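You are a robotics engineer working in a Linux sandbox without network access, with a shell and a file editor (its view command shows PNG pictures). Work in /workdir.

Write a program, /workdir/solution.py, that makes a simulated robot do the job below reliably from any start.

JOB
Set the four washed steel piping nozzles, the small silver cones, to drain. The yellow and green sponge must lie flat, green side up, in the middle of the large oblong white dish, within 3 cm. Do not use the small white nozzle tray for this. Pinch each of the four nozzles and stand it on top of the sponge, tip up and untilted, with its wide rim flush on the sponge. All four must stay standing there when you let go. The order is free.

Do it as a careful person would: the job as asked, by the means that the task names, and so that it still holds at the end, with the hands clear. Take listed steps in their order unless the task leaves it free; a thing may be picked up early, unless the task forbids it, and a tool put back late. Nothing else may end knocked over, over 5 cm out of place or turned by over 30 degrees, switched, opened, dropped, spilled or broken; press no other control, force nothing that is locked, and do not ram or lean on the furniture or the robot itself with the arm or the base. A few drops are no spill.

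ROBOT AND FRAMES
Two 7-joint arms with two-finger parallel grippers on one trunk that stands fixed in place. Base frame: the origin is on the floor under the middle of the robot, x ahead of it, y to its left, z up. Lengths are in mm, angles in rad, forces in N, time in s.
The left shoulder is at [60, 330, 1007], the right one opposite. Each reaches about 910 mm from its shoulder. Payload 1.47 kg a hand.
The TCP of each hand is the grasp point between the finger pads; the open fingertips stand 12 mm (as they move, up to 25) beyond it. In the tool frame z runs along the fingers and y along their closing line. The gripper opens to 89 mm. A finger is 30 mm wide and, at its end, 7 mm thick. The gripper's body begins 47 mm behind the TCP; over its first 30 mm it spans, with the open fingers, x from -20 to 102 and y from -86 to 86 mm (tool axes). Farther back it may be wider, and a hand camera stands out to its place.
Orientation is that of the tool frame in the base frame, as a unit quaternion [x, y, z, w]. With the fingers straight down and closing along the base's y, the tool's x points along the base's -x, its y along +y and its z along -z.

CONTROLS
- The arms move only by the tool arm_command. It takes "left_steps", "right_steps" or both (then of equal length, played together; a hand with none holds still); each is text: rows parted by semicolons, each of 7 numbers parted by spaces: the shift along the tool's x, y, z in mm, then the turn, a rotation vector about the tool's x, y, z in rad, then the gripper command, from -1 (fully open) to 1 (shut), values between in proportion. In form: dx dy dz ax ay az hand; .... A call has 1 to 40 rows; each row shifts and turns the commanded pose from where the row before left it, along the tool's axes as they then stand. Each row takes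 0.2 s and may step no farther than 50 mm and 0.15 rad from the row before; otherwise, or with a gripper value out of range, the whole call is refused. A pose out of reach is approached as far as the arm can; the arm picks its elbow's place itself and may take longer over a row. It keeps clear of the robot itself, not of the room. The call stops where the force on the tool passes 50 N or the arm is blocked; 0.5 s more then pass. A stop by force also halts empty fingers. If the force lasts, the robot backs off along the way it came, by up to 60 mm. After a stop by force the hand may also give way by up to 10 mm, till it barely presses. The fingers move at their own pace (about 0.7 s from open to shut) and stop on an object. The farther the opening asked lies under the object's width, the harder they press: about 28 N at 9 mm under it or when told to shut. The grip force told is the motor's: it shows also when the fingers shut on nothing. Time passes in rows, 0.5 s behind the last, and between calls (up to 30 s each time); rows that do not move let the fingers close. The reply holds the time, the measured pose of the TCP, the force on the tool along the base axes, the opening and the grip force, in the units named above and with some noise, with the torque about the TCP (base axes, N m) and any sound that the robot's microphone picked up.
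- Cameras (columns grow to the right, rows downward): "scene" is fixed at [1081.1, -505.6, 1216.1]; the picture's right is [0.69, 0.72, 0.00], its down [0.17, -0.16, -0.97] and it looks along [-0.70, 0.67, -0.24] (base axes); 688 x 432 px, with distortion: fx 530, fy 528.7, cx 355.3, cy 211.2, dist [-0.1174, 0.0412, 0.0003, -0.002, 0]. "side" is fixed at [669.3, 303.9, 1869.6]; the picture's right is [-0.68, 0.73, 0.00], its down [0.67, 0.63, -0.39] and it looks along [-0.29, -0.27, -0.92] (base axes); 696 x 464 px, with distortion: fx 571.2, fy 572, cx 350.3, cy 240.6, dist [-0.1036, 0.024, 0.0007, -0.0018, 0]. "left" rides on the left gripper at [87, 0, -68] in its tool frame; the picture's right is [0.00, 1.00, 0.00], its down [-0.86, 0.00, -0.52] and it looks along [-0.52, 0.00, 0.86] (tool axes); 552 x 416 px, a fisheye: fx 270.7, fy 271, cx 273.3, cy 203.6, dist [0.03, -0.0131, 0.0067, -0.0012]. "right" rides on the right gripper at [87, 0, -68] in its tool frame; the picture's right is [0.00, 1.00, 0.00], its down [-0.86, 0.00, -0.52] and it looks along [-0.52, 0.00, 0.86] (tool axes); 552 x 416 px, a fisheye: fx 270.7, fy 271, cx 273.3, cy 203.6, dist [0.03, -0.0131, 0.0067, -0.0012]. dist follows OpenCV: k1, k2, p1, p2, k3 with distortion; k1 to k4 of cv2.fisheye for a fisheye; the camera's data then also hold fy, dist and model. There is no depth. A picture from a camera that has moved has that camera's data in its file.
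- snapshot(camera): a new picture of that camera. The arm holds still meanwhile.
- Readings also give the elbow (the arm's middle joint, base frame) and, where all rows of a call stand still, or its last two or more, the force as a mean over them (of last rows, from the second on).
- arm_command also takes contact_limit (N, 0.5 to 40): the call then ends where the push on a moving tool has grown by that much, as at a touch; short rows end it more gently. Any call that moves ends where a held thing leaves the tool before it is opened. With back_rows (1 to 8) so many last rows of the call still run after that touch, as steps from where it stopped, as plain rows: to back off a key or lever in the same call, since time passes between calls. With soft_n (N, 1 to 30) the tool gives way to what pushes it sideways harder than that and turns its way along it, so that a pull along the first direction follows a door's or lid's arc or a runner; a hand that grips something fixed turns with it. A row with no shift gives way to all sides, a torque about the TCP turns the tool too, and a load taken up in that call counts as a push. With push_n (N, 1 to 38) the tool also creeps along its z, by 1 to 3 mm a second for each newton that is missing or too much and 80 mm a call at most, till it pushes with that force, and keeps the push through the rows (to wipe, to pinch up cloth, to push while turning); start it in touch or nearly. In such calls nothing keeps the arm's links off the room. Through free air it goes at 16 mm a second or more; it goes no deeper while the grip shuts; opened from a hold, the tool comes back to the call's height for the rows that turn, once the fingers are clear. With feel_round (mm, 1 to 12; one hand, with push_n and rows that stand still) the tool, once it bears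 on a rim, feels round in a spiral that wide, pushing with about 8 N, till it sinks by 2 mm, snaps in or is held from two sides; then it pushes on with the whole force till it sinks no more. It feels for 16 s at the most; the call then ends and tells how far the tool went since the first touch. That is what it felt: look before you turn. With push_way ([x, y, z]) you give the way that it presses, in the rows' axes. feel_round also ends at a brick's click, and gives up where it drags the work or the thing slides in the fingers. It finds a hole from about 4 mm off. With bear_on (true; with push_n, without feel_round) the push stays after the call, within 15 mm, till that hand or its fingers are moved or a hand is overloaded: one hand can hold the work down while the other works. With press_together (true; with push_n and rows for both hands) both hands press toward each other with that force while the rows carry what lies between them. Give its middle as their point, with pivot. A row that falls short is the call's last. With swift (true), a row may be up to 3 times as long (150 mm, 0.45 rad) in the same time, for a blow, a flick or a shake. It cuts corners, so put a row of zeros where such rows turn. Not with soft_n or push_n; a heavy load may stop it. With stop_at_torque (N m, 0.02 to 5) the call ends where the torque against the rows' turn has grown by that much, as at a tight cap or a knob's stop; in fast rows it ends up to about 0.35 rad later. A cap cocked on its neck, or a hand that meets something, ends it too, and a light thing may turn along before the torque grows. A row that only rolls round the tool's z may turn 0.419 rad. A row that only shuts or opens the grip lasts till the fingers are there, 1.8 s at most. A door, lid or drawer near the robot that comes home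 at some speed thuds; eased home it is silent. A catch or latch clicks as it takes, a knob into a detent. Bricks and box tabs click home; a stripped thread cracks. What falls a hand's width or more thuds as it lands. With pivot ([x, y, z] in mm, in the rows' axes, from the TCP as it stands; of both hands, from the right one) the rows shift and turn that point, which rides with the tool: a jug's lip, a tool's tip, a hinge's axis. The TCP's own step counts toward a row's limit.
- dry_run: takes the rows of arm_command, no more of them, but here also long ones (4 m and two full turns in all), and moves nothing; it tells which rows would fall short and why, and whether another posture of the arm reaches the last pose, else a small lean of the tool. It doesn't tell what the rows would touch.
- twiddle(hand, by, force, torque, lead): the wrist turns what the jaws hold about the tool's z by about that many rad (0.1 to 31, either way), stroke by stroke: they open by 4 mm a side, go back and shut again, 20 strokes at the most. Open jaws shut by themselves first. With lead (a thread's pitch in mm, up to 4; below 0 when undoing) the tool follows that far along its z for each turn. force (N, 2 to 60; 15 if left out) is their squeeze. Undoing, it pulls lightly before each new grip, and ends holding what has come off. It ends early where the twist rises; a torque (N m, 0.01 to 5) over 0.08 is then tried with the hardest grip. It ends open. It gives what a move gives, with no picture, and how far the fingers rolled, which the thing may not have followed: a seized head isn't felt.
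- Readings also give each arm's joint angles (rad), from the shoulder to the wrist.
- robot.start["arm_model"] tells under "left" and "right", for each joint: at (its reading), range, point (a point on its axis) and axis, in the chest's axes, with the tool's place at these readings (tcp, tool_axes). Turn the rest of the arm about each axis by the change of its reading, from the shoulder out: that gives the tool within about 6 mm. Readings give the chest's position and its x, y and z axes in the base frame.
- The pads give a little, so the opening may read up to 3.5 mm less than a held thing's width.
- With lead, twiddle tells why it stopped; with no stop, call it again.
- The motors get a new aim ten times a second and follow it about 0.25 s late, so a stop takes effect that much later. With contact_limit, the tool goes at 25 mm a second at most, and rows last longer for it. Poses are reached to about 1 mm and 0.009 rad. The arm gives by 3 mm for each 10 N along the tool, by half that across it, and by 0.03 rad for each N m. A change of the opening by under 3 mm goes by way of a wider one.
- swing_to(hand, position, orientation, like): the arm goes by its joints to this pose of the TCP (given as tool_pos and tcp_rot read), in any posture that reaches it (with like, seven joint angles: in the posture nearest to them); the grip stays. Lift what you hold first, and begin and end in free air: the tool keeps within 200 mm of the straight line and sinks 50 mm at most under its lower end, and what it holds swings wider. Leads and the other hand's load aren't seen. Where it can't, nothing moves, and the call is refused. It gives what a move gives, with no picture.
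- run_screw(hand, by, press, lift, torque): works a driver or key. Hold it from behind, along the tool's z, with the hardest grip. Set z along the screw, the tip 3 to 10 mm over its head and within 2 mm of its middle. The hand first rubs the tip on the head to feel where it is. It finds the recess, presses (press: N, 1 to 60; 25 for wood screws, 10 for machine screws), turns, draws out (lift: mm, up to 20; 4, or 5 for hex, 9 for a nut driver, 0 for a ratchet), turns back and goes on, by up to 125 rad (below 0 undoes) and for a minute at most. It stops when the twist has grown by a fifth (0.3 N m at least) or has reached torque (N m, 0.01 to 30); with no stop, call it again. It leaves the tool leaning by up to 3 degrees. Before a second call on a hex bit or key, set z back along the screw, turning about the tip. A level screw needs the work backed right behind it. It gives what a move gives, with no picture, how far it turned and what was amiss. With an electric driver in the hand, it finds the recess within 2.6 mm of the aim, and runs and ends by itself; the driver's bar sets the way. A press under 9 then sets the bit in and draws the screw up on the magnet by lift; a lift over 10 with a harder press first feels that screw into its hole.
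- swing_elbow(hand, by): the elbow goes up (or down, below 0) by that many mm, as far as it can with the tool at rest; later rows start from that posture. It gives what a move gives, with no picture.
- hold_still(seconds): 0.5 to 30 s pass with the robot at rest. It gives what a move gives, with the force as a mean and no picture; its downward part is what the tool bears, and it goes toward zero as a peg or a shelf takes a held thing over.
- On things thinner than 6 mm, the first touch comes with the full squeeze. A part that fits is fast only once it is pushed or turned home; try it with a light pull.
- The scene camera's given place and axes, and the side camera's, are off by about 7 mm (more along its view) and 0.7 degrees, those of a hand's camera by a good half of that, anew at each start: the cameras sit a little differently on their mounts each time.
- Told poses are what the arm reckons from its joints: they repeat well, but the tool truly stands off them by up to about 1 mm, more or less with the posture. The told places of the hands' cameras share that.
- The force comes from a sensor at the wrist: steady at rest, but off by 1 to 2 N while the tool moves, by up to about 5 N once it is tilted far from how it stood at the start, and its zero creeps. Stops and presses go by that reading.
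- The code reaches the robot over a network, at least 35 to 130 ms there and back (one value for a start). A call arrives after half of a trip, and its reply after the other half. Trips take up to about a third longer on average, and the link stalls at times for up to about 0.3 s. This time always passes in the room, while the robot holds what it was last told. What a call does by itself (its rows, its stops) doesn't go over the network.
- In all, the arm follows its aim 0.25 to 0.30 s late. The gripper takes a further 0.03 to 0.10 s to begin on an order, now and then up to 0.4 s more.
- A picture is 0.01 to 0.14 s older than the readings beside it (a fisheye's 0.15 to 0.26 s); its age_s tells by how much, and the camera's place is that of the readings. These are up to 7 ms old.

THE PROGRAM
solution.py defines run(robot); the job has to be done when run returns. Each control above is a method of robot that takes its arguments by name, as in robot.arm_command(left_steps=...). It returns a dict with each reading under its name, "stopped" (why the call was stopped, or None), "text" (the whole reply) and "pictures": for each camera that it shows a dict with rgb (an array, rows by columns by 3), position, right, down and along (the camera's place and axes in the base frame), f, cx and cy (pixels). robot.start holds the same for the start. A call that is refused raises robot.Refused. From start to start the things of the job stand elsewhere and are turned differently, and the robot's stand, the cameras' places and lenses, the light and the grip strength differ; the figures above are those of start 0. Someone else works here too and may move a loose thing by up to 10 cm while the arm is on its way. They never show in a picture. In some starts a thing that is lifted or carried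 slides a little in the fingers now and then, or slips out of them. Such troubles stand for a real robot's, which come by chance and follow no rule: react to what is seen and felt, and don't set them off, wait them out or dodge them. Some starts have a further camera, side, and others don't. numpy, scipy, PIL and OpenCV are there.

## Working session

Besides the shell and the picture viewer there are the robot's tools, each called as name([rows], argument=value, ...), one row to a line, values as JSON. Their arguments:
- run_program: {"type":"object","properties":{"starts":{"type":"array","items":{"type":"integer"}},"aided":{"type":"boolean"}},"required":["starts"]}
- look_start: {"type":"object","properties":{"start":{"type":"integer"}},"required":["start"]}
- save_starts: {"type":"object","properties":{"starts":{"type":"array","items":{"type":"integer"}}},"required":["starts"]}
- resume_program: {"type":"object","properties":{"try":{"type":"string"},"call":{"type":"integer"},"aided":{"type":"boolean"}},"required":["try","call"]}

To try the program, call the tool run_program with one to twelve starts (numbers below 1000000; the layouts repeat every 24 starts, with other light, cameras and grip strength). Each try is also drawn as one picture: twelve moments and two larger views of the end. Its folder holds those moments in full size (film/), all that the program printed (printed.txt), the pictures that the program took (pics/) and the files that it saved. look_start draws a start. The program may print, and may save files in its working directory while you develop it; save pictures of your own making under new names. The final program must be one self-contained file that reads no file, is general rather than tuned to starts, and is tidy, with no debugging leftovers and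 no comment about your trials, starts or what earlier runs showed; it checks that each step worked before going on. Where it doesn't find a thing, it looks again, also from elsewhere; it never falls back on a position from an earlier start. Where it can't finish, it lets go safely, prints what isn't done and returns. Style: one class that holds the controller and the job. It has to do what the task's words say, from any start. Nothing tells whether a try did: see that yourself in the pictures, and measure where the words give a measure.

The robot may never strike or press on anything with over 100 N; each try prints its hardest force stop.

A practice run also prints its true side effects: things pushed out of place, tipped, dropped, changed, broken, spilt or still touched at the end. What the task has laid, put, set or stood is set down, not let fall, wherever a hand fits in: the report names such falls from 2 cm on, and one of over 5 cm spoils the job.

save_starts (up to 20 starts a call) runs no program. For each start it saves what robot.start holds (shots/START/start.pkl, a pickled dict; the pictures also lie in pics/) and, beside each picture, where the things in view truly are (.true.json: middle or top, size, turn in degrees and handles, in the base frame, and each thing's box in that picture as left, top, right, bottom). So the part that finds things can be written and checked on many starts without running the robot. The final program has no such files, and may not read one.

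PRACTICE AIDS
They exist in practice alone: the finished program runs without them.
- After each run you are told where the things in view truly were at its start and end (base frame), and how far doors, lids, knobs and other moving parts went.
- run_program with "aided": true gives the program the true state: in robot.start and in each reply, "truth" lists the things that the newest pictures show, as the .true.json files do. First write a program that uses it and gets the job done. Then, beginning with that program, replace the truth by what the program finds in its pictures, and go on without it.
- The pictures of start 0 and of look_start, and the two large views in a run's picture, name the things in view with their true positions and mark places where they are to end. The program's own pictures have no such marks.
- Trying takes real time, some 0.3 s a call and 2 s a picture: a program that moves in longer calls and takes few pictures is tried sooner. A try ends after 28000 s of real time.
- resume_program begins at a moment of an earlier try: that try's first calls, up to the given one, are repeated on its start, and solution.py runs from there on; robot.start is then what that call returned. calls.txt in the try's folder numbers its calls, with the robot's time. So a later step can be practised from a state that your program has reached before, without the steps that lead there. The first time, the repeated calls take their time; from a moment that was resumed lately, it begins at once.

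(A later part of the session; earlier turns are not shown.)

```bash
cd /workdir && ls && cat mk.sh && cat src/a_geo.py src/b_cam.py
```

```text
__pycache__
aided1.py
base.py
dbg.py
dv.py
ed.py
kin.py
lg.sh
lib1.py
mk.sh
mont.py
pics
runs
shots
show.py
solution.py
src
start0
t_box.py
t_str.py
t_tip.py
tail1.py
tru.py
v1.py
x1.py
x2.py
#!/bin/bash
cd /workdir; cat src/[a-e]_*.py "$@" > solution.py; python3 -m py_compile solution.py && wc -l solution.py
"""Lay the sponge in the large dish and stand the four piping nozzles on it.

Lengths are in mm and angles in rad, in the robot's base frame. A pose is an array of the
TCP's x, y and z, the heading (where the camera's side of the hand faces) and the lean of
the fingers that way.
"""
from contextlib import suppress
from itertools import combinations, product
from types import SimpleNamespace as Record

import cv2
import numpy as np
from scipy import ndimage
from scipy.optimize import least_squares
from scipy.spatial.transform import Rotation

UP = np.array([0.0, 0.0, 1.0])
DEG = np.pi / 180
SIDE = {"left": 1, "right": -1}

SPONGE = Record(name="sponge", length=90, width=60, height=32, corner=7)
DISH = Record(name="dish", length=200, width=130, height=20, corner=9)
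TRAY = Record(name="nozzle tray", length=130, width=75, height=20, corner=9)
WALL = 4  # thickness of the dish's and the tray's walls and floor
NOZZLE_HEIGHT = 34
NOZZLE_RADIUS = 10.3
NOZZLE_TAPER = 0.21  # radius lost for each mm of height
SPOTS = np.array([(-27, -13.5), (-9, 13.5), (9, -13.5), (27, 13.5)])  # a zigzag leaves the fingers room

SHOULDER = np.array([60, 330, 1007])
SPAN = 640  # the most that is asked of an arm from its shoulder to its wrist
EASY_POSTURE = [0.5, 0, 0, 1.6, 0, 1.4, 0]
OPEN = 89
PAD_HALF = 15
ROW_TIME = 0.2
ROUNDS = 24
TURNS = np.arange(0, 360, 15) * DEG
# Where the left hand's camera surveys the counter from: x, y, z, heading and lean in degrees.
SURVEY = ((430, 60, 1330, -110, 15), (560, -20, 1380, -35, 31), (600, 170, 1300, 45, 20),
          (480, 40, 1200, -40, 50), (500, 40, 1160, 10, -5))


# ---------------------------------------------------------------- geometry

def wrap(angle, period=2 * np.pi):
    return (angle + period / 2) % period - period / 2


def unit(angle):
    return np.array([np.cos(angle), np.sin(angle), 0.0])


def bearing(vector):
    return np.arctan2(vector[1], vector[0])


def apart(a, b):
    """Level distance between points."""
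    return np.linalg.norm(np.subtract(a, b)[..., :2], axis=-1)


def at_height(point, z):
    return np.array([point[0], point[1], z])


def attitude(heading, lean):
    """The tool's axes, as columns."""
    ahead = unit(heading)
    return np.column_stack([np.cos(lean) * ahead + np.sin(lean) * UP,
                            unit(heading - np.pi / 2),
                            np.sin(lean) * ahead - np.cos(lean) * UP])


def level_axes(yaw):
    return np.array([unit(yaw), unit(yaw + np.pi / 2)])


def to_world(box, local):
    """Points given along and across a box, at the height of its top."""
    return box.top + np.asarray(local) @ level_axes(box.yaw)


def to_local(box, points):
    return (points - box.top) @ level_axes(box.yaw).T


def outside(box, points):
    """Level distance of points from a box's outline, below 0 within it."""
    size = box.size
    over = np.abs(to_local(box, points)) - [size.length / 2, size.width / 2] + size.corner
    return (np.linalg.norm(np.maximum(over, 0), axis=-1)
            + np.minimum(over.max(axis=-1), 0) - size.corner)


def fingertip(opening):
    """How far the fingers reach beyond the TCP: they swing on 55 mm links."""
    return np.sqrt(55 ** 2 - (opening / 2 - 9) ** 2) - 30


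def tool_axes(pose):
    return attitude(*pose[3:])


def carried(points, pose):
    """Where points given in the tool's frame are at this pose."""
    return pose[:3] + points @ tool_axes(pose).T


def pose_with(offset, point, heading, lean):
    """The pose that has the offset, given in the tool's frame, at the point."""
    return np.r_[point - attitude(heading, lean) @ offset, heading, lean]


def raised(pose, by):
    return pose + [0, 0, by, 0, 0]


def shoulder(hand):
    return SHOULDER * [1, SIDE[hand], 1]


def twist(hand, pose):
    """How far the heading is turned from straight out along the arm."""
    return wrap(pose[3] - bearing(pose[:3] - shoulder(hand)))


def reaches(hand, pose):
    """Whether the wrist joint, 247 mm behind the TCP and 76 mm off its axis, is within the span."""
    along = tool_axes(pose)[:, 2]
    span = pose[:3] - 247 * along - shoulder(hand)
    across = span - (span @ along) * along
    return (np.linalg.norm(span - 76 * across / np.linalg.norm(across)) < SPAN
            and abs(twist(hand, pose)) < 150 * DEG)


def leaned_out(hand, pose):
    """The pose with as much more lean as it takes to reach it."""
    while not reaches(hand, pose) and pose[4] < 60 * DEG:
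        pose = pose + [0, 0, 0, 0, 2 * DEG]
    return pose


def cone_points(nozzle):
    """Points on a nozzle's rim and around its tip."""
    across = unit(bearing(nozzle.axis) + np.pi / 2)
    ring = np.outer(np.cos(TURNS), across) + np.outer(np.sin(TURNS), np.cross(nozzle.axis, across))
    return np.vstack([nozzle.base + along * nozzle.axis + (NOZZLE_RADIUS - NOZZLE_TAPER * along) * ring
                      for along in (0, NOZZLE_HEIGHT)])


def hand_shape(opening):
    """Points on the fingers, their links, the gripper's body and the wrist, in the tool's frame."""
    half, tip = opening / 2, fingertip(opening)
    points = np.array([
        *product(np.linspace(-PAD_HALF, PAD_HALF, 5), (half, half + 9), tip - np.arange(0, 41, 10)),
        *product((-12, 12), (half + 20, half + 35), (tip - 42, tip - 60)),
        *product(np.linspace(-20, 102, 7), (10, 35, 60, 86), (-47,)),
        *product((-50,), (0, 20, 40), np.arange(-280, -79, 25))])
    return np.vstack([points, points * [1, -1, 1]])


def clearance(things, points):
    """How far the nearest of the points is from the nearest rim, sponge or nozzle."""
    least = np.inf
    for thing in things:
        if hasattr(thing, "axis"):
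            along = (points - thing.base) @ thing.axis
            aside = np.linalg.norm(points - thing.base - along[..., None] * thing.axis, axis=-1)
            aside -= NOZZLE_RADIUS - NOZZLE_TAPER * along
            beyond = np.maximum(along - NOZZLE_HEIGHT, -along)
        else:
            aside = outside(thing, points)
            if thing.size is not SPONGE:
                aside = np.abs(aside + WALL / 2) - WALL / 2
            beyond = 1.5 * (points[..., 2] - thing.top[2])  # heights are known better than places
        least = np.minimum(least, np.maximum(aside, beyond).min(axis=-1))
    return least


def lifted_clear(pose, shape, things, margin):
    while clearance(things, carried(shape, pose)) < margin:
        pose = raised(pose, 4)
    return pose


def make_grip(footprint, width, squeeze, play, lean, shift, over):
    """A pinch on a standing thing whose middle is shifted along the pads, the fingertips' lowest
    corner being over its foot by so much. The offset is the foot's middle in the tool's frame."""
    level = attitude(0, lean)
    height = over + (PAD_HALF + shift) * np.sin(lean)
    offset = [shift, 0, fingertip(width(height))] - height * UP @ level
    return Record(lean=lean, offset=offset, load=offset + footprint @ level[:2],
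                  shut=width(height) - squeeze, open=width(height) + play)


def nozzle_grip(lean, shift, over):
    rim = NOZZLE_RADIUS * np.array([unit(angle)[:2] for angle in np.arange(0, 360, 30) * DEG])
    return make_grip(rim, lambda height: 2 * (NOZZLE_RADIUS - NOZZLE_TAPER * height),
                     5.5, 10, lean, shift, over)


def sponge_grip(lean, over):
    sole = np.array(list(product(np.linspace(-0.5, 0.5, 9) * SPONGE.length,
                                 np.linspace(-0.5, 0.5, 7) * SPONGE.width)))
    return make_grip(sole, lambda height: SPONGE.width, 8, 20, lean, -13 * np.tan(lean), over)


# ---------------------------------------------------------------- hand camera

def remount(view, mount):
    """Set a view's camera pose from the told one and the mount's error (shift, turn)."""
    view.eye = view.told_eye + view.told_axes @ mount[:3]
    view.axes = view.told_axes @ Rotation.from_rotvec(mount[3:]).as_matrix()


def make_view(picture, pose, opening, mount, load=None):
    """A fisheye picture with its camera and a mask of what the hand and its load leave free."""
    rgb = np.asarray(picture["rgb"], np.float32)
    axes = np.column_stack([picture["right"], picture["down"], picture["along"]])
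    view = Record(rgb=rgb, grey=rgb.mean(axis=2), dist=np.array(picture["dist"], float),
                  focal=np.array([picture["f"], picture["fy"]]),
                  middle=np.array([picture["cx"], picture["cy"]]),
                  told_eye=np.array(picture["position"], float),
                  told_axes=Rotation.from_matrix(axes).as_matrix())
    remount(view, mount)
    rows, columns = np.indices(rgb.shape[:2])
    off_axis = np.hypot(columns - view.middle[0], rows - view.middle[1]) / view.focal[0]
    view.free = (off_axis < 1.05).astype(np.float32)
    half, tip = opening / 2, fingertip(opening)
    parts = [((-24, 24), (-70, 70), (-75, -48))]
    for side in (1, -1):
        parts.append(((-16, 16), (side * (half - 1), side * (half + 11)), (tip - 42, tip + 1)))
        parts.append(((-12, 12), (side * (half - 1), side * (half + 35)), (-70, tip - 38)))
    for part in parts:
        hide(view, carried(np.array(list(product(*part))), pose))
    if load is not None:
        hide(view, np.vstack([carried(load, raised(pose, by)) for by in (-8, NOZZLE_HEIGHT)]))
    return view


def hide(view, points, margin=1):
    """Mark what lies behind the points' hull, grown by so many pixels, as unseen."""
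    hull = cv2.convexHull(project(view, points).astype(np.int32))
    cv2.fillConvexPoly(view.free, hull, 0)
    cv2.polylines(view.free, [hull], True, 0, 2 * margin)


def distort(view, angle):
    return angle * (1 + angle ** 2 * np.polyval(view.dist[::-1], angle ** 2))


def project(view, points):
    seen = (points - view.eye) @ view.axes
    aside = np.maximum(np.hypot(seen[..., 0], seen[..., 1]), 1e-9)
    scale = distort(view, np.minimum(np.arctan2(aside, seen[..., 2]), 1.6)) / aside
    return view.middle + view.focal * seen[..., :2] * scale[..., None]


def sample(image, pixels):
    """The image's values at a two-dimensional array of pixels."""
    return cv2.remap(image, pixels.astype(np.float32), None, cv2.INTER_LINEAR)


def level_grid(middle, reach, step):
    """A square grid of points on a level plane: rows run along y, columns along x."""
    ticks = np.arange(-reach, reach + step / 2, step)
    x, y = np.meshgrid(ticks, ticks)
    return np.stack([x, y, np.zeros_like(x)], axis=-1) + middle


def cast(eye, points, z):
    """Where the rays from the eye through the points meet the level z."""
    rays = points - eye
    return eye + rays * ((z - eye[2]) / rays[..., 2:])


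def landmarks(view):
    """SIFT features of the view, redrawn as if looking straight down: camera rays, descriptors."""
    depth, reach = 300, 380
    grid = level_grid(view.eye - UP * depth, reach, 1)
    pixels = project(view, grid)
    free = cv2.erode((sample(view.free, pixels) > 0.99).astype(np.uint8), np.ones((9, 9)))
    grey = sample(view.grey, pixels)
    grey = np.clip(grey * 110 / np.median(grey[free > 0]), 0, 255).astype(np.uint8)
    keys, descriptors = cv2.SIFT_create(3000, enable_precise_upscale=True).detectAndCompute(grey, free)
    rays = np.array([(key.pt[0] - reach, key.pt[1] - reach, -depth) for key in keys])
    return rays.reshape(-1, 3) @ view.axes, descriptors


def calibrate(views):
    """The mount error and counter height that make the counter's grain agree in all views."""
    marks = [landmarks(view) for view in views]
    pairs = []
    for (a, (rays_a, desc_a)), (b, (rays_b, desc_b)) in combinations(zip(views, marks), 2):
        if min(len(rays_a), len(rays_b)) < 2:
            continue
        good = [best for best, second in cv2.BFMatcher().knnMatch(desc_a, desc_b, k=2)
                if best.distance < 0.7 * second.distance]
        pairs.append((a, rays_a[[m.queryIdx for m in good]], b, rays_b[[m.trainIdx for m in good]]))
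    if not pairs:
        return None

    def gaps(guess):
        for view in views:
            remount(view, guess[:6])
        return np.concatenate([(cast(a.eye, a.eye + rays_a @ a.axes.T, guess[6])
                                - cast(b.eye, b.eye + rays_b @ b.axes.T, guess[6]))[:, :2]
                               for a, rays_a, b, rays_b in pairs])

    def agreeing(guess, within):
        return np.linalg.norm(gaps(guess), axis=1) < within

    heights = np.arange(500, min(view.eye[2] for view in views) - 100, 5)
    guess = max((np.r_[np.zeros(6), z] for z in heights), key=lambda g: agreeing(g, 12).sum())
    likely = np.array([4, 4, 4, 0.007, 0.007, 0.007])
    for within in (20, 4, 2):
        kept = agreeing(guess, within)
        if kept.sum() < 60:
            return None
        guess = least_squares(lambda g: np.r_[gaps(g)[kept].ravel(), 3 * g[:6] / likely], guess,
                              loss="soft_l1", x_scale=np.r_[likely, 4]).x
    for view in views:
        remount(view, guess[:6])
    return guess[:6], guess[6]
```

```bash
cd /workdir && cat src/c_box.py src/d_noz.py
```

```text
# ---------------------------------------------------------------- sponge, dish and tray

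def greenness(view):
    red, green, blue = np.log(cv2.GaussianBlur(view.rgb, (0, 0), 0.8) + 8).transpose(2, 0, 1)
    return np.minimum(green - red, green - blue)


def shade(view, size):
    """An image in which a box of this kind stands out from what lies around it."""
    return greenness(view) if size is SPONGE else np.log(view.grey + 15)


def outline(size):
    """Points on the straight sides of a box and their outward normals, in its own axes."""
    points, normals = [], []
    for normal in ((1, 0), (0, 1), (-1, 0), (0, -1)):
        out, along = (size.length, size.width) if normal[0] else (size.width, size.length)
        span = along / 2 - size.corner - 2
        for offset in np.linspace(-span, span, int(span / 2)):
            points.append(np.multiply(normal, out / 2) + np.multiply(normal[::-1], offset))
            normals.append(normal)
    return np.array(points), np.array(normals, float)


def fit_box(views, guess, windows=(9, 5, 3)):
    """Move a box until its silhouette lies on edges; support is the share of it that does."""
    box = Record(size=guess.size, top=guess.top.copy(), yaw=guess.yaw, support=0.0)
    local, local_normals = outline(box.size)
    levers = local[:, 0] * local_normals[:, 1] - local[:, 1] * local_normals[:, 0]
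    slopes = np.column_stack([local_normals, levers / 50, np.ones(len(local))])
    wall = 6 if box.size is SPONGE else box.size.height - 3
    images = [shade(view, box.size) for view in views]
    for window in windows:
        offsets = np.arange(-window - 2, window + 2.1, 0.25)
        normals = local_normals @ level_axes(box.yaw)
        rows, shifts, strengths = [], [], []
        for view, image in zip(views, images):
            points = to_world(box, local)
            points[np.sum((view.eye - points) * normals, axis=1) > 0] -= UP * wall
            lines = points[:, None] + normals[:, None] * offsets[:, None]
            seen = sample(view.free, project(view, lines)).min(axis=1) > 0.99
            profile = np.mean([sample(image, project(view, lines + np.cross(UP, normals)[:, None] * s))
                               for s in (-3, -1, 1, 3)], axis=0)
            fall = (profile[:, :-10] - profile[:, 10:])[seen]
            rows.append(slopes[seen])
            shifts.append(offsets[5:-5][fall.argmax(axis=1)])
            strengths.append(fall.max(axis=1))
        rows, shifts, strengths = map(np.concatenate, (rows, shifts, strengths))
        strong = strengths > 0.06
        if strong.sum() < len(local) / 3:
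            return box
        weights = np.clip(strengths / np.median(strengths[strong]), 0, 1) ** 2 * strong
        change = least_squares(lambda c: np.r_[(rows @ c - shifts) * weights, 0.1 * c[:3], c[3]],
                               np.zeros(4), loss="soft_l1", f_scale=0.3).x
        box.top, box.yaw = to_world(box, change[:2]), box.yaw + change[2] / 50
    on_edge = strong & (np.abs(rows @ change - shifts) < 1.3)
    if abs(change[3]) < 3 and np.abs(rows[on_edge, :2]).sum(axis=0).min() >= 5:
        box.support = on_edge.mean()
    return box


def sponge_guesses(view, z):
    step = 1.5
    grid = level_grid(at_height(view.eye, z), 1.3 * (view.eye[2] - z), step)
    green = sample(greenness(view) * view.free, project(view, grid)) > 0.18
    green = cv2.morphologyEx(green.astype(np.uint8), cv2.MORPH_OPEN, np.ones((5, 5)))
    for contour in cv2.findContours(green, cv2.RETR_EXTERNAL, cv2.CHAIN_APPROX_SIMPLE)[0]:
        if 0.6 < cv2.contourArea(contour) * step ** 2 / (SPONGE.length * SPONGE.width) < 1.6:
            (x, y), (a, b), angle = cv2.minAreaRect(contour)
            yield Record(size=SPONGE, top=grid[0, 0] + [x * step, y * step, 0],
                         yaw=angle * DEG + (a < b) * np.pi / 2)


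def white_guesses(view, z, size):
    """Rectangles of this size that are brighter than what is around and end at their corners."""
    step = 3
    grid = level_grid(at_height(view.eye, z), 1.2 * (view.eye[2] - z) + 30, step)
    pixels = project(view, grid)
    light = sample(cv2.GaussianBlur(shade(view, size), (0, 0), 1), pixels)
    light = cv2.morphologyEx(light, cv2.MORPH_OPEN, np.ones((2, 2)))
    layers = np.dstack([light, sample(view.free, pixels)])
    half = np.round(np.array([size.width, size.length]) / 2 / step).astype(int)
    middle = (len(grid) - 1) / 2
    found = []
    for degrees in range(0, 180, 3):
        turn = cv2.getRotationMatrix2D((middle, middle), degrees, 1)
        turned, free = cv2.warpAffine(layers, turn, light.shape).transpose(2, 0, 1)
        score = 0
        for axis, sign in product((0, 1), (1, -1)):
            along = 1 - axis
            fall = np.roll(turned, sign, axis) - np.roll(turned, -sign, axis)
            fall = np.clip(fall, -0.5, 0.5) * np.roll(free, 2, axis) * np.roll(free, -2, axis)
            side = np.maximum(ndimage.uniform_filter1d(fall, 2 * half[along] - 3, along), 0)
            stub = np.maximum(ndimage.uniform_filter1d(fall, 11, along) - 0.15, 0)
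            overrun = np.roll(stub, half[along] + 7, along) + np.roll(stub, -half[along] - 7, along)
            score = score + np.roll(side - overrun, -sign * half[axis], axis)
        row, column = np.unravel_index(score.argmax(), score.shape)
        offset = (np.array([column, row]) - middle) * step @ level_axes(degrees * DEG)
        found.append(Record(size=size, top=grid.mean(axis=(0, 1)) + offset, yaw=degrees * DEG,
                            score=score.max()))
    return [guess for guess in distinct(found, "top", 10)[:2] if guess.score > 0.8]


def distinct(things, place, spacing):
    """The things, best first, without those that a better one stands close to."""
    kept = []
    for thing in sorted(things, key=lambda t: -t.score):
        if all(apart(getattr(thing, place), getattr(other, place)) > spacing for other in kept):
            kept.append(thing)
    return kept


def find_box(views, last, z, beside=None):
    """The box, at its last place or elsewhere with its top at the height z, or None."""
    fits = [] if last.top is None else [fit_box(views, last)]
    if not fits or fits[0].support < 0.8:
        for view in views:
            guesses = sponge_guesses(view, z) if last.size is SPONGE else white_guesses(view, z, last.size)
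            fits += [fit_box(views, guess) for guess in guesses]
    fits = [box for box in fits if box.support > 0.55
            and (beside is None or beside.top is None or outside(beside, box.top) > 0)]
    return max(fits, key=lambda box: box.support, default=None)


def sponge_stays(view, sponge, nozzles):
    """Whether the view is green where the sponge should be, and only there, as far as it shows."""
    for nozzle in nozzles:
        hide(view, cone_points(nozzle), 8)
    grid = level_grid(sponge.top, 75, 2)
    pixels = project(view, grid)
    green, gap = sample(greenness(view), pixels) > 0.15, outside(sponge, grid)
    wrong = np.where(green, gap > 10, gap < -4) & (sample(view.free, pixels) > 0.99)
    return wrong.sum() < 25


# ---------------------------------------------------------------- nozzles

def disc(diameter):
    return cv2.getStructuringElement(cv2.MORPH_ELLIPSE, (diameter, diameter))


def upright(base, score):
    return Record(base=base, middle=base, axis=UP, fallen=False, score=score)


def fallen(middle, yaw, score):
    """A nozzle that lies with its middle over this point and its tip that way."""
    return Record(base=middle + NOZZLE_RADIUS * UP - NOZZLE_HEIGHT / 2 * unit(yaw), middle=middle,
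                  axis=attitude(yaw, -np.arctan(NOZZLE_TAPER))[:, 0], fallen=True, score=score)


def dark_tips(view, floor):
    """Nozzles standing at the height floor, by their tips' holes, which are black from above."""
    step, z = 0.5, floor + NOZZLE_HEIGHT - 1
    grid = level_grid(at_height(view.eye, z), 0.45 * (view.eye[2] - z), step)
    pixels = project(view, grid)
    light = cv2.GaussianBlur(sample(view.rgb[..., 1], pixels), (0, 0), 1) + 3
    dark = 1 - light / cv2.morphologyEx(light, cv2.MORPH_CLOSE, disc(31))
    free = cv2.erode(sample(view.free, pixels), disc(9), borderValue=0) > 0.99
    labels, count = ndimage.label(cv2.dilate((dark > 0.6).astype(np.uint8), disc(5)))
    tips = []
    for label in range(1, count + 1):
        hole = (labels == label) & (dark > 0.6)
        middle, radius = cv2.minEnclosingCircle(grid[hole][:, :2].astype(np.float32))
        around = np.abs(apart(grid[..., :2], middle) - radius - 2) < 1
        if free[hole].all() and radius < 7 and light[hole].min() < 0.35 * np.percentile(light[around], 30):
            tips.append(upright(at_height(middle, floor), -apart(middle, view.eye[:2])))
    return tips


def without(views, boxes, whole):
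    """Copies of the views in which the boxes' edges and walls, or all of them, count as unseen."""
    corners = np.array([(1, 1), (1, -1), (-1, -1), (-1, 1), (1, 1)])
    views = [Record(**{**vars(view), "free": view.free.copy()}) for view in views]
    for view, box, side in product(views, boxes, range(4)):
        ends, half = corners[side:side + 2], np.array([box.size.length, box.size.width]) / 2
        top = to_world(box, np.vstack([ends * (half + 1), ends * (half - WALL - 1) * (not whole)]))
        turned_away = (view.eye - top[0]) @ (top.mean(axis=0) - box.top) < 0
        depth = 0 if box.size is SPONGE and turned_away else box.size.height - WALL * turned_away
        hide(view, np.vstack([top, top - UP * depth]))
    return views


def blur(image, sigma):
    return cv2.GaussianBlur(image.astype(np.float32), (0, 0), sigma)


def correlate(image, kernel):
    return cv2.filter2D(image.astype(np.float32), -1, kernel.astype(np.float32),
                        borderType=cv2.BORDER_CONSTANT)


def peaks(score, least):
    return zip(*np.nonzero((score > least) & (score == ndimage.maximum_filter(score, 15))))


def redrawn(views, grid):
    """Each view's logarithmic brightness on the grid, and where the view shows the grid."""
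    pixels = [project(view, grid) for view in views]
    return (np.array([sample(np.log(view.grey + 10), at) for view, at in zip(views, pixels)]),
            np.array([cv2.erode(sample(view.free, at), disc(5)) > 0.99 for view, at in zip(views, pixels)]))


def streaked_cones(views, middle, reach):
    """Nozzles lying at the middle's height, by the streaks of light that run toward their tips."""
    step, half = 0.75, NOZZLE_HEIGHT / 2
    grid = level_grid(middle, reach, step)
    lights, seen = redrawn(views, grid + UP * NOZZLE_RADIUS)
    dy, dx = np.gradient([blur(light, 0.7) for light in lights], axis=(1, 2))
    doubled = (dx + 1j * dy) ** 2  # with the angle doubled, rising and falling slopes add up
    doubled *= seen / (np.abs(doubled) + G0 ** 2) / np.maximum(seen.sum(axis=0), len(views) / 2)
    direction, strength = doubled.sum(axis=0), np.abs(doubled).sum(axis=0)
    yaws, scores = np.arange(0, 360, 6) * DEG, []
    for yaw in yaws:
        along, across = (level_grid(0 * UP, 33, step) @ level_axes(yaw).T).transpose(2, 0, 1)
        radius = NOZZLE_RADIUS - NOZZLE_TAPER * (along + half)
        body = (np.abs(along - 2) < half - 2) & (np.abs(across) < radius)
        ends = (np.abs(np.abs(along) - half - 9) < 6) & (np.abs(across) < 7)
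        streak = np.exp(2j * (yaw - np.arctan2(across * NOZZLE_TAPER, radius) * body)) * (2 * body - ends)
        flanks = [-correlate(direction.real, streak.real * flank) - correlate(strength, body * flank)
                  - correlate(direction.imag, streak.imag * flank) for flank in (across < 0, across > 0)]
        scores.append((sum(flanks) + 2 * np.minimum(*flanks)) / 2 / body.sum())
    best, yaw = np.max(scores, axis=0), yaws[np.argmax(scores, axis=0)]
    return [fallen(grid[at], yaw[at], best[at]) for at in peaks(best, LEAST1)]


def gaps_in_grain(views, middle, reach):
    """Nozzles standing on the counter, as round patches where the views disagree on its grain."""
    step = 0.75
    grid = level_grid(middle, reach, step)
    lights, seen = redrawn(views, grid)
    smooth = np.array([blur(light, 2) for light in lights])
    glare = smooth > np.where(seen, smooth, np.inf).min(axis=0) + 1
    seen &= ~np.array([cv2.dilate(cv2.erode(mask.astype(np.uint8), disc(13)), disc(25)) > 0 for mask in glare])
    grains = [(blur(light, 1.2) - blur(light * mask, 3.5) / (blur(mask, 3.5) + 1e-3)) * mask
              for light, mask in zip(lights, seen)]
    agreement, pairs = np.zeros((2, *grid.shape[:2]))
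    for (a, seen_a), (b, seen_b) in combinations(zip(grains, seen), 2):
        both = seen_a & seen_b
        agreement += both * blur(2 * a * b, 2.5) / (blur((a * a + b * b) * both, 2.5) + 0.002)
        pairs += both
    radius = np.linalg.norm(level_grid(0 * UP, 27, step), axis=-1)
    zones = [zone / zone.sum() for zone in (radius < NOZZLE_RADIUS, np.abs(radius - 21) < 6)]
    shares = [correlate(pairs > 0, zone) for zone in zones]
    inner, outer = (correlate(agreement / np.maximum(pairs, 1), zone) / np.maximum(share, 0.3)
                    for zone, share in zip(zones, shares))
    score = (outer - inner) * (shares[0] > 0.6) * (outer > 0.55)
    return [upright(grid[at], score[at]) for at in peaks(score, LEAST2)]


def nozzles_seen(views, boxes, counter, reach):
    """All nozzles that the views show within the reach of their middle; the sponge is the first box."""
    def floor(point):
        box = next((box for box in boxes if outside(box, point) < 0), None)
        return counter if box is None else box.top[2] if box.size is SPONGE else counter + WALL

    middle = at_height(np.mean([view.eye for view in views], axis=0), counter)
    plain = without(views, boxes, False)
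    lying, standing = [], []
    for z in (counter + WALL, boxes[0].top[2]):
        lying += [fallen(at_height(cone.middle, floor(cone.middle)), bearing(cone.axis), cone.score)
                  for cone in streaked_cones(plain, at_height(middle, z), reach)
                  if abs(floor(cone.middle) - z) <= WALL + 1]
        standing += [tip for view in views for tip in dark_tips(view, z) if floor(tip.base) == z
                     and all(abs(outside(box, tip.base)) > NOZZLE_RADIUS for box in boxes[1:])]
    standing += [gap for gap in gaps_in_grain(without(views, boxes, True), middle, reach + 20)
                 if floor(gap.base) == counter]
    lying = distinct(lying, "middle", 18)
    standing = [nozzle for nozzle in distinct(standing, "middle", 15)
                if clearance(lying, nozzle.base[None] + UP * NOZZLE_RADIUS) > 6]
    return [nozzle for nozzle in lying + standing if apart(nozzle.middle, middle) < reach]
```

```bash
cd /workdir && cat src/e_job.py
```

```text
# ---------------------------------------------------------------- the job

class Job:
    """Works in rounds: look, move one thing, look again. A step that fails raises RuntimeError."""

    def __init__(self, robot):
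        self.robot = robot
        self.readings = robot.start
        self.hand = "right"
        self.opening = OPEN
        self.grip = None
        self.mounts = {}
        self.counter = None
        self.sponge, self.dish, self.tray = (Record(size=size, top=None, yaw=0.0)
                                             for size in (SPONGE, DISH, TRAY))
        self.on_sponge, self.in_tray, self.strays = [], [], []

    # ---- moving

    def reading(self, name):
        return self.readings[f"{self.hand}_{name}"]

    def axes(self):
        return Rotation.from_quat(self.reading("tcp_rot")).as_matrix()

    def pose(self):
        axes = self.axes()
        return np.r_[self.reading("tool_pos"), np.arctan2(axes[0, 1], -axes[1, 1]),
                     np.arctan2(axes[2, 0], -axes[2, 2])]

    def unwound(self, pose):
        """The pose with its heading counted so that turns between poses spare the wrist's stop."""
        outward = bearing(pose[:3] - shoulder(self.hand))
        return np.r_[pose[:3], outward + twist(self.hand, pose), pose[4]]

    def command(self, *poses, speed=200, opening=None, rest=0, **options):
        """Go through the poses in straight lines; returns why the arm stopped early, if it did."""
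        self.opening = self.opening if opening is None else opening
        last, axes, rows = self.unwound(self.pose()), self.axes(), []
        for goal in map(self.unwound, poses):
            count = max(np.linalg.norm((goal - last)[:3]) / (speed * ROW_TIME),
                        np.linalg.norm((goal - last)[3:]) / 0.13)
            for pose in np.linspace(last, goal, int(count) + 2)[1:]:
                turn = Rotation.from_matrix(axes.T @ tool_axes(pose)).as_rotvec()
                rows.append([*(pose - last)[:3] @ axes, *turn])
                last, axes = pose, tool_axes(pose)
        rows = [" ".join(f"{value:.4f}" for value in (*row, 1 - 2 * self.opening / OPEN))
                for row in rows + [[0] * 6] * rest]
        for first in range(0, len(rows), 40):
            steps = {f"{self.hand}_steps": ";".join(rows[first:first + 40])}
            self.readings = self.robot.arm_command(**steps, **options)
            if self.readings["stopped"]:
                break
        return self.readings["stopped"]

    def move(self, *poses, **options):
        """A move that has to arrive, with what is held still in the fingers."""
        stopped = self.command(*poses, **options)
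        if stopped and not self.grip and "left the tool" in stopped:
            stopped = self.command(*poses, **options)
        self.check_hold()
        if stopped or (poses and np.linalg.norm((self.pose() - poses[-1])[:3]) > 5):
            raise RuntimeError(f"the {self.hand} hand did not arrive: {stopped or 'out of reach'}")

    def check_hold(self):
        if self.grip and self.reading("gripper_force") < 0.7:
            self.grip = None
            raise RuntimeError("nothing is between the fingers")

    def fly(self, goal, **options):
        """Take the empty hand to a pose, passing high over the things unless it is near."""
        start = self.pose()
        z = max(start[2], goal[2], self.counter + 130 if apart(start, goal) > 80 else 0)
        corners = [leaned_out(self.hand, raised(pose, z - pose[2])) for pose in (start, goal)
                   if z > pose[2] + 3]
        self.move(*corners, leaned_out(self.hand, goal), **options)

    def park(self):
        start, side = self.pose(), SIDE[self.hand]
        self.command(raised(start, 20) - np.r_[80 * tool_axes(start)[:, 2], 0, 0],
                     np.array([300, 470 * side, 1250, -100 * DEG * side, 0]), opening=OPEN)

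    def untwist(self):
        """Undo the winding of the shoulder's joints against each other, which costs reach."""
        if abs(self.reading("joint angles")[2]) > 1.1:
            self.fly(np.array([480, 100 * SIDE[self.hand], 1200, -0.5 * SIDE[self.hand], 0.3]))
            with suppress(self.robot.Refused):
                self.readings = self.robot.swing_to(hand=self.hand, position=self.reading("tool_pos"),
                                                    orientation=self.reading("tcp_rot"), like=EASY_POSTURE)

    def use(self, hand):
        if hand != self.hand:
            self.park()
            self.hand = hand
        if hand not in self.mounts:
            self.survey()

    def best_hand(self):
        """The hand that has to stretch least for what is still to do."""
        def effort(hand):
            sources = [nozzle.base for nozzle in self.in_tray + self.strays]
            if not sources and len(self.on_sponge) < len(SPOTS):
                sources = to_world(self.tray, [(-45, 0), (45, 0)])
            return (max(720, apart(self.dish.top, shoulder(hand)) - 30,
                        *(apart(source, shoulder(hand)) for source in sources))
                    + 25 * (hand != self.hand))
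        return min(SIDE, key=effort)

    # ---- looking

    def things(self, but=None):
        return [thing for thing in (self.sponge, self.dish, self.tray, *self.on_sponge,
                                    *self.in_tray, *self.strays) if thing is not but]

    def view(self):
        picture = self.robot.snapshot(camera=self.hand)["pictures"][self.hand]
        return make_view(picture, self.pose(), self.reading("opening"),
                         self.mounts.get(self.hand, np.zeros(6)), self.grip and self.grip.load)

    def camera(self):
        """The hand camera's place in the tool's frame."""
        start = self.robot.start
        axes = Rotation.from_quat(start[f"{self.hand}_tcp_rot"]).as_matrix()
        return np.subtract(start["pictures"][self.hand]["position"],
                           start[f"{self.hand}_tool_pos"]) @ axes

    def look(self, point, height):
        """A view from so high over the point, or from as near to there as the arm gets."""
        self.untwist()
        heading = bearing(point - shoulder(self.hand))
        leans = np.arange(30 if apart(point, shoulder(self.hand)) > 500 else 15, 56, 5) * DEG
        poses = (pose_with(self.camera(), point + UP * height - short * unit(heading), heading, lean)
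                 for short in range(0, 1000, 10) for lean in leans)
        poses = (lifted_clear(pose, hand_shape(OPEN), self.things(), 12) for pose in poses)
        self.fly(next(pose for pose in poses if reaches(self.hand, pose)), opening=OPEN, rest=2)
        return self.view()

    def survey(self):
        """Look over the whole counter; the first time, that also calibrates the hand's camera."""
        side, views = SIDE[self.hand], []
        for x, y, z, heading, lean in SURVEY:
            pose = pose_with(self.camera(), (x, y * side, z), heading * DEG * side, lean * DEG)
            self.move(pose, opening=OPEN, rest=2)
            views.append(self.view())
        if self.hand not in self.mounts:
            calibration = calibrate(views)
            if calibration is None:
                raise RuntimeError("the counter cannot be made out")
            self.mounts[self.hand], self.counter = calibration
        for box in (self.dish, self.tray, self.sponge):
            self.notice(box, views)

    def notice(self, box, views):
        """Bring the box's place up to date if the views show it; tells whether they do."""
        found = find_box(views, box, self.counter + box.size.height, self.dish if box is self.tray else None)
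        if found is None:
            return False
        in_dish = box is self.sponge and self.dish.top is not None and outside(self.dish, found.top) < 0
        box.top = at_height(found.top, self.counter + box.size.height + WALL * in_dish)
        box.yaw += wrap(found.yaw - box.yaw, np.pi)
        return True

    def locate(self, box):
        """See the box from straight above, surveying the counter if it is not where it was."""
        for _ in range(3):
            before = box.top
            if not self.notice(box, [self.look(box.top, 210)]):
                self.survey()
            elif apart(box.top, before) < 25:
                return
        raise RuntimeError(f"the {box.size.name} is not to be seen")

    def nozzles_on(self, box):
        """Look down on both halves of the sponge or the tray for the nozzles that stand there."""
        for _ in range(3):
            before = box.top
            halves = to_world(box, np.array([(1, 0), (-1, 0)]) * box.size.length * 0.22)
            tips = NOZZLE_HEIGHT if box is self.sponge else NOZZLE_HEIGHT + WALL - box.size.height
            views = [self.look(half, tips + 140) for half in halves]
            if not self.notice(box, views):
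                self.locate(box)
            elif apart(box.top, before) < 8:
                return standing_on(box, views)
        raise RuntimeError(f"the {box.size.name} does not stay put")

    # ---- planning

    def stance(self, grip, foot, headings, leans, things, loaded):
        """The cost and the pose of the roomiest easy way to have the grip's foot at a place."""
        poses = [pose_with(grip.offset, foot, heading, lean) for heading, lean in product(headings, leans)]
        poses = [pose for pose in poses if reaches(self.hand, raised(pose, max(15, self.counter + 85 - pose[2])))]
        if not poses:
            return np.inf, None
        shape = np.vstack([hand_shape(grip.open), grip.load][:1 + loaded])
        rooms = clearance(things, np.array([carried(shape, pose) for pose in poses]))
        costs = [0.6 * max(0, 7 - room) ** 2 + 2 * abs(twist(self.hand, pose))
                 + 0.6 * (pose[4] - grip.lean) / DEG if room > 0.5 else np.inf
                 for pose, room in zip(poses, rooms)]
        return min(costs), poses[np.argmin(costs)]

    def choose_grip(self, grips, taking, placing):
        """Of grips with their costs, the best for both ends of a transfer, and its taking pose."""
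        best = np.inf, None, None
        for cost, grip in sorted(grips, key=lambda pair: pair[0]):
            if cost < best[0]:
                taking_cost, pose = taking(grip)
                if cost + taking_cost < best[0]:
                    best = min(best, (cost + taking_cost + placing(grip)[0], grip, pose),
                               key=lambda plan: plan[0])
        if best[1] is None:
            raise RuntimeError("the hand has no room or reach for a grip")
        return best[1:]

    def route(self, goal, things):
        """Poses that take the load to just over the goal, as low as is clear of the things."""
        start, goal = self.unwound(self.pose()), self.unwound(goal)
        sag = 8 * UP @ tool_axes(start)
        shape = np.vstack([hand_shape(self.grip.open), self.grip.load - sag])
        low = self.counter + DISH.height + 12
        bends = [np.r_[unit(angle), 0, 0] for angle in np.arange(0, 360, 45) * DEG]
        routes = []
        for via in (goal, *(goal + 45 * bend for bend in bends),
                    *((start + goal) / 2 + 80 * bend for bend in bends)):
            way = np.vstack([np.linspace(start, via, int(apart(start, via) / 15) + 2),
                             np.linspace(via, goal, int(apart(via, goal) / 14) + 1)[1:]])
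            way = [raised(pose, low - carried(self.grip.offset, pose)[2]) for pose in way]
            way = np.array([lifted_clear(pose, shape, things, 5) for pose in way])
            way[:, 2] = ndimage.maximum_filter1d(way[:, 2], 3)
            routes.append(way)

        def drawback(way):
            loads = np.array([carried(self.grip.load, pose) for pose in way])
            heights = loads[:, 0, 2] - self.counter
            grazing = np.clip(25 - clearance([thing for thing in things if hasattr(thing, "axis")], loads), 0, 25)
            return sum(not reaches(self.hand, pose) for pose in way), np.sum((heights + grazing) ** 3)
        return min(routes, key=drawback)

    # ---- handling

    def take(self, grip, pose):
        above = lifted_clear(raised(pose, 40), hand_shape(grip.open), self.things(), 8)
        self.fly(above, opening=grip.open, speed=120, rest=1)
        self.move(pose, speed=25, contact_limit=3)
        self.command(opening=grip.shut, rest=2)
        self.grip, grip.taken_at = grip, pose
        self.check_hold()

    def carry(self, thing, goal):
        if goal is None:
            raise RuntimeError("the place to go is out of reach")
        self.move(*self.route(goal, self.things(but=thing)), speed=80, rest=2)

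    def set_down(self, pose, touch):
        """Lower the load to the pose or until it touches, let go and draw the fingers off it."""
        self.command(pose, speed=7, contact_limit=touch)
        self.command(opening=self.grip.open, rest=2)
        self.grip = None
        self.move(raised(self.pose(), 20) - np.r_[25 * tool_axes(pose)[:, 2], 0, 0], speed=60)

    def recover(self):
        """Put back what is still held and get the fingers clear of everything."""
        if self.grip:
            home = self.grip.taken_at
            z = max(self.pose()[2], home[2] + 45) + 30
            self.command(raised(self.pose(), z - self.pose()[2]), raised(home, z - home[2]), speed=80)
            self.command(raised(self.pose(), home[2] - 8 - self.pose()[2]), speed=12, contact_limit=2)
            self.command(opening=self.grip.open, rest=2)
            self.grip = None
        if self.counter and self.pose()[2] < self.counter + 110:
            self.command(opening=max(self.opening, 28), rest=2)
            self.command(raised(self.pose(), self.counter + 115 - self.pose()[2]), speed=60)

    # ---- the steps

    def lay_sponge(self):
        sponge, dish = self.sponge, self.dish
        self.in_tray = self.nozzles_on(self.tray)
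        before = sponge.top
        if not self.notice(sponge, [self.look(sponge.top, 140)]) or apart(sponge.top, before) > 25:
            raise RuntimeError("the sponge is no longer where it was")
        others = [dish, self.tray, *self.in_tray, *self.strays]

        def taking(grip):
            return self.stance(grip, sponge.top - UP * SPONGE.height, sponge.yaw + np.array([0, np.pi]),
                               [grip.lean], others, False)

        def placing(grip):
            away = dish.top - shoulder(self.hand)
            nearer = np.clip((np.hypot(*away[:2]) - 700) / 3, 0, 15) * unit(bearing(away))
            local = np.clip(to_local(dish, dish.top - nearer), (-15, -9), (15, 9))
            return self.stance(grip, at_height(to_world(dish, local), self.counter + WALL),
                               dish.yaw + TURNS, [grip.lean], others, True)

        grips = [(0.3 * lean + over, sponge_grip(lean * DEG, over))
                 for lean in range(15, 56, 5) for over in (6, 22)]
        self.take(*self.choose_grip(grips, taking, placing))
        for _ in range(3):
            before, goal = dish.top, placing(self.grip)[1]
            self.carry(sponge, goal)
            if not self.notice(dish, [self.view()]) or apart(dish.top, before) < 6:
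                break
        sponge.top, sponge.yaw = carried(self.grip.offset, goal) + UP * SPONGE.height, goal[3]
        self.set_down(raised(goal, -6), 1.5)

    def settled(self, nozzle):
        return apart(to_world(self.sponge, SPOTS), nozzle.base).min() < 7 and self.flush(nozzle)

    def flush(self, nozzle):
        return outside(self.sponge, nozzle.base) < -NOZZLE_RADIUS

    def stand_nozzle(self, nozzle):
        seen = dark_tips(self.look(nozzle.base, NOZZLE_HEIGHT + 140), nozzle.base[2])
        seen = [tip for tip in seen if apart(tip.base, nozzle.base) < 5]
        if not seen:
            raise RuntimeError("the nozzle is no longer where it was")
        nozzle.base = seen[0].base
        others = self.things(but=nozzle)

        def taking(grip):
            return self.stance(grip, nozzle.base, self.tray.yaw + TURNS, [grip.lean], others, False)

        def placing(grip):
            onward = sum(unit(bearing(self.sponge.top - origin))
                         for origin in (shoulder(self.hand), self.tray.top))
            spots = [spot for spot in to_world(self.sponge, SPOTS)
                     if all(apart(spot, other.base) > 25 for other in self.on_sponge if other is not nozzle)]
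            if not spots:
                return np.inf, None
            return self.stance(grip, max(spots, key=lambda spot: spot @ onward), self.sponge.yaw + TURNS,
                               grip.lean + np.arange(0, 13, 4) * DEG, others, False)

        grips = [(lean + 0.2 * abs(shift) + 0.8 * over, nozzle_grip(lean * DEG, shift, over))
                 for lean in range(6, 50, 4) for shift in (0, 4, -4) for over in (5, 9, 19)]
        self.take(*self.choose_grip(grips, taking, placing))
        goal = placing(self.grip)[1]
        self.carry(nozzle, goal)
        if not sponge_stays(self.view(), self.sponge, self.on_sponge):
            raise RuntimeError("the sponge is no longer where it was")
        self.set_down(raised(goal, 1), 0.8)

    def next_nozzle(self):
        astray = [nozzle for nozzle in self.on_sponge if not self.settled(nozzle)]
        if astray:
            return astray[0]
        self.in_tray = self.nozzles_on(self.tray)
        if not self.in_tray:
            raise RuntimeError("no further nozzle is to be seen")
        return min(self.in_tray, key=lambda nozzle: apart(nozzle.base, shoulder(self.hand)))

    def undone(self):
        """What the last look showed to be missing."""
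        if self.dish.top is None or self.sponge.top is None or apart(self.sponge.top, self.dish.top) > 24:
            return "the sponge does not lie in the middle of the dish, and no nozzle drains there"
        missing = len(SPOTS) - sum(map(self.flush, self.on_sponge))
        return f"{missing} of the nozzles do not stand on the sponge" if missing > 0 else None

    def work_a_round(self):
        """Check the state of the job and do its next step; tells whether nothing was left to do."""
        if any(box.top is None for box in (self.sponge, self.dish, self.tray)):
            self.park()
            self.hand = "left" if self.hand == "right" else "right"
            self.survey()
            return False
        self.use(self.best_hand())
        self.locate(self.dish)
        seen = self.nozzles_on(self.sponge)
        self.on_sponge = seen if outside(self.dish, self.sponge.top) < -SPONGE.width / 2 else []
        if not self.undone():
            return True
        if apart(self.sponge.top, self.dish.top) > 24:
            self.lay_sponge()
        else:
            self.stand_nozzle(self.next_nozzle())
        return False

    def run(self):
        for _ in range(ROUNDS):
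            try:
                if self.work_a_round():
                    break
            except (RuntimeError, self.robot.Refused) as trouble:
                print(f"Looking again, as {trouble}.")
                self.recover()
        self.park()
        print(f"Not done: {self.undone()}." if self.undone() else "The four nozzles drain on the sponge.")


def run(robot):
    Job(robot).run()
```

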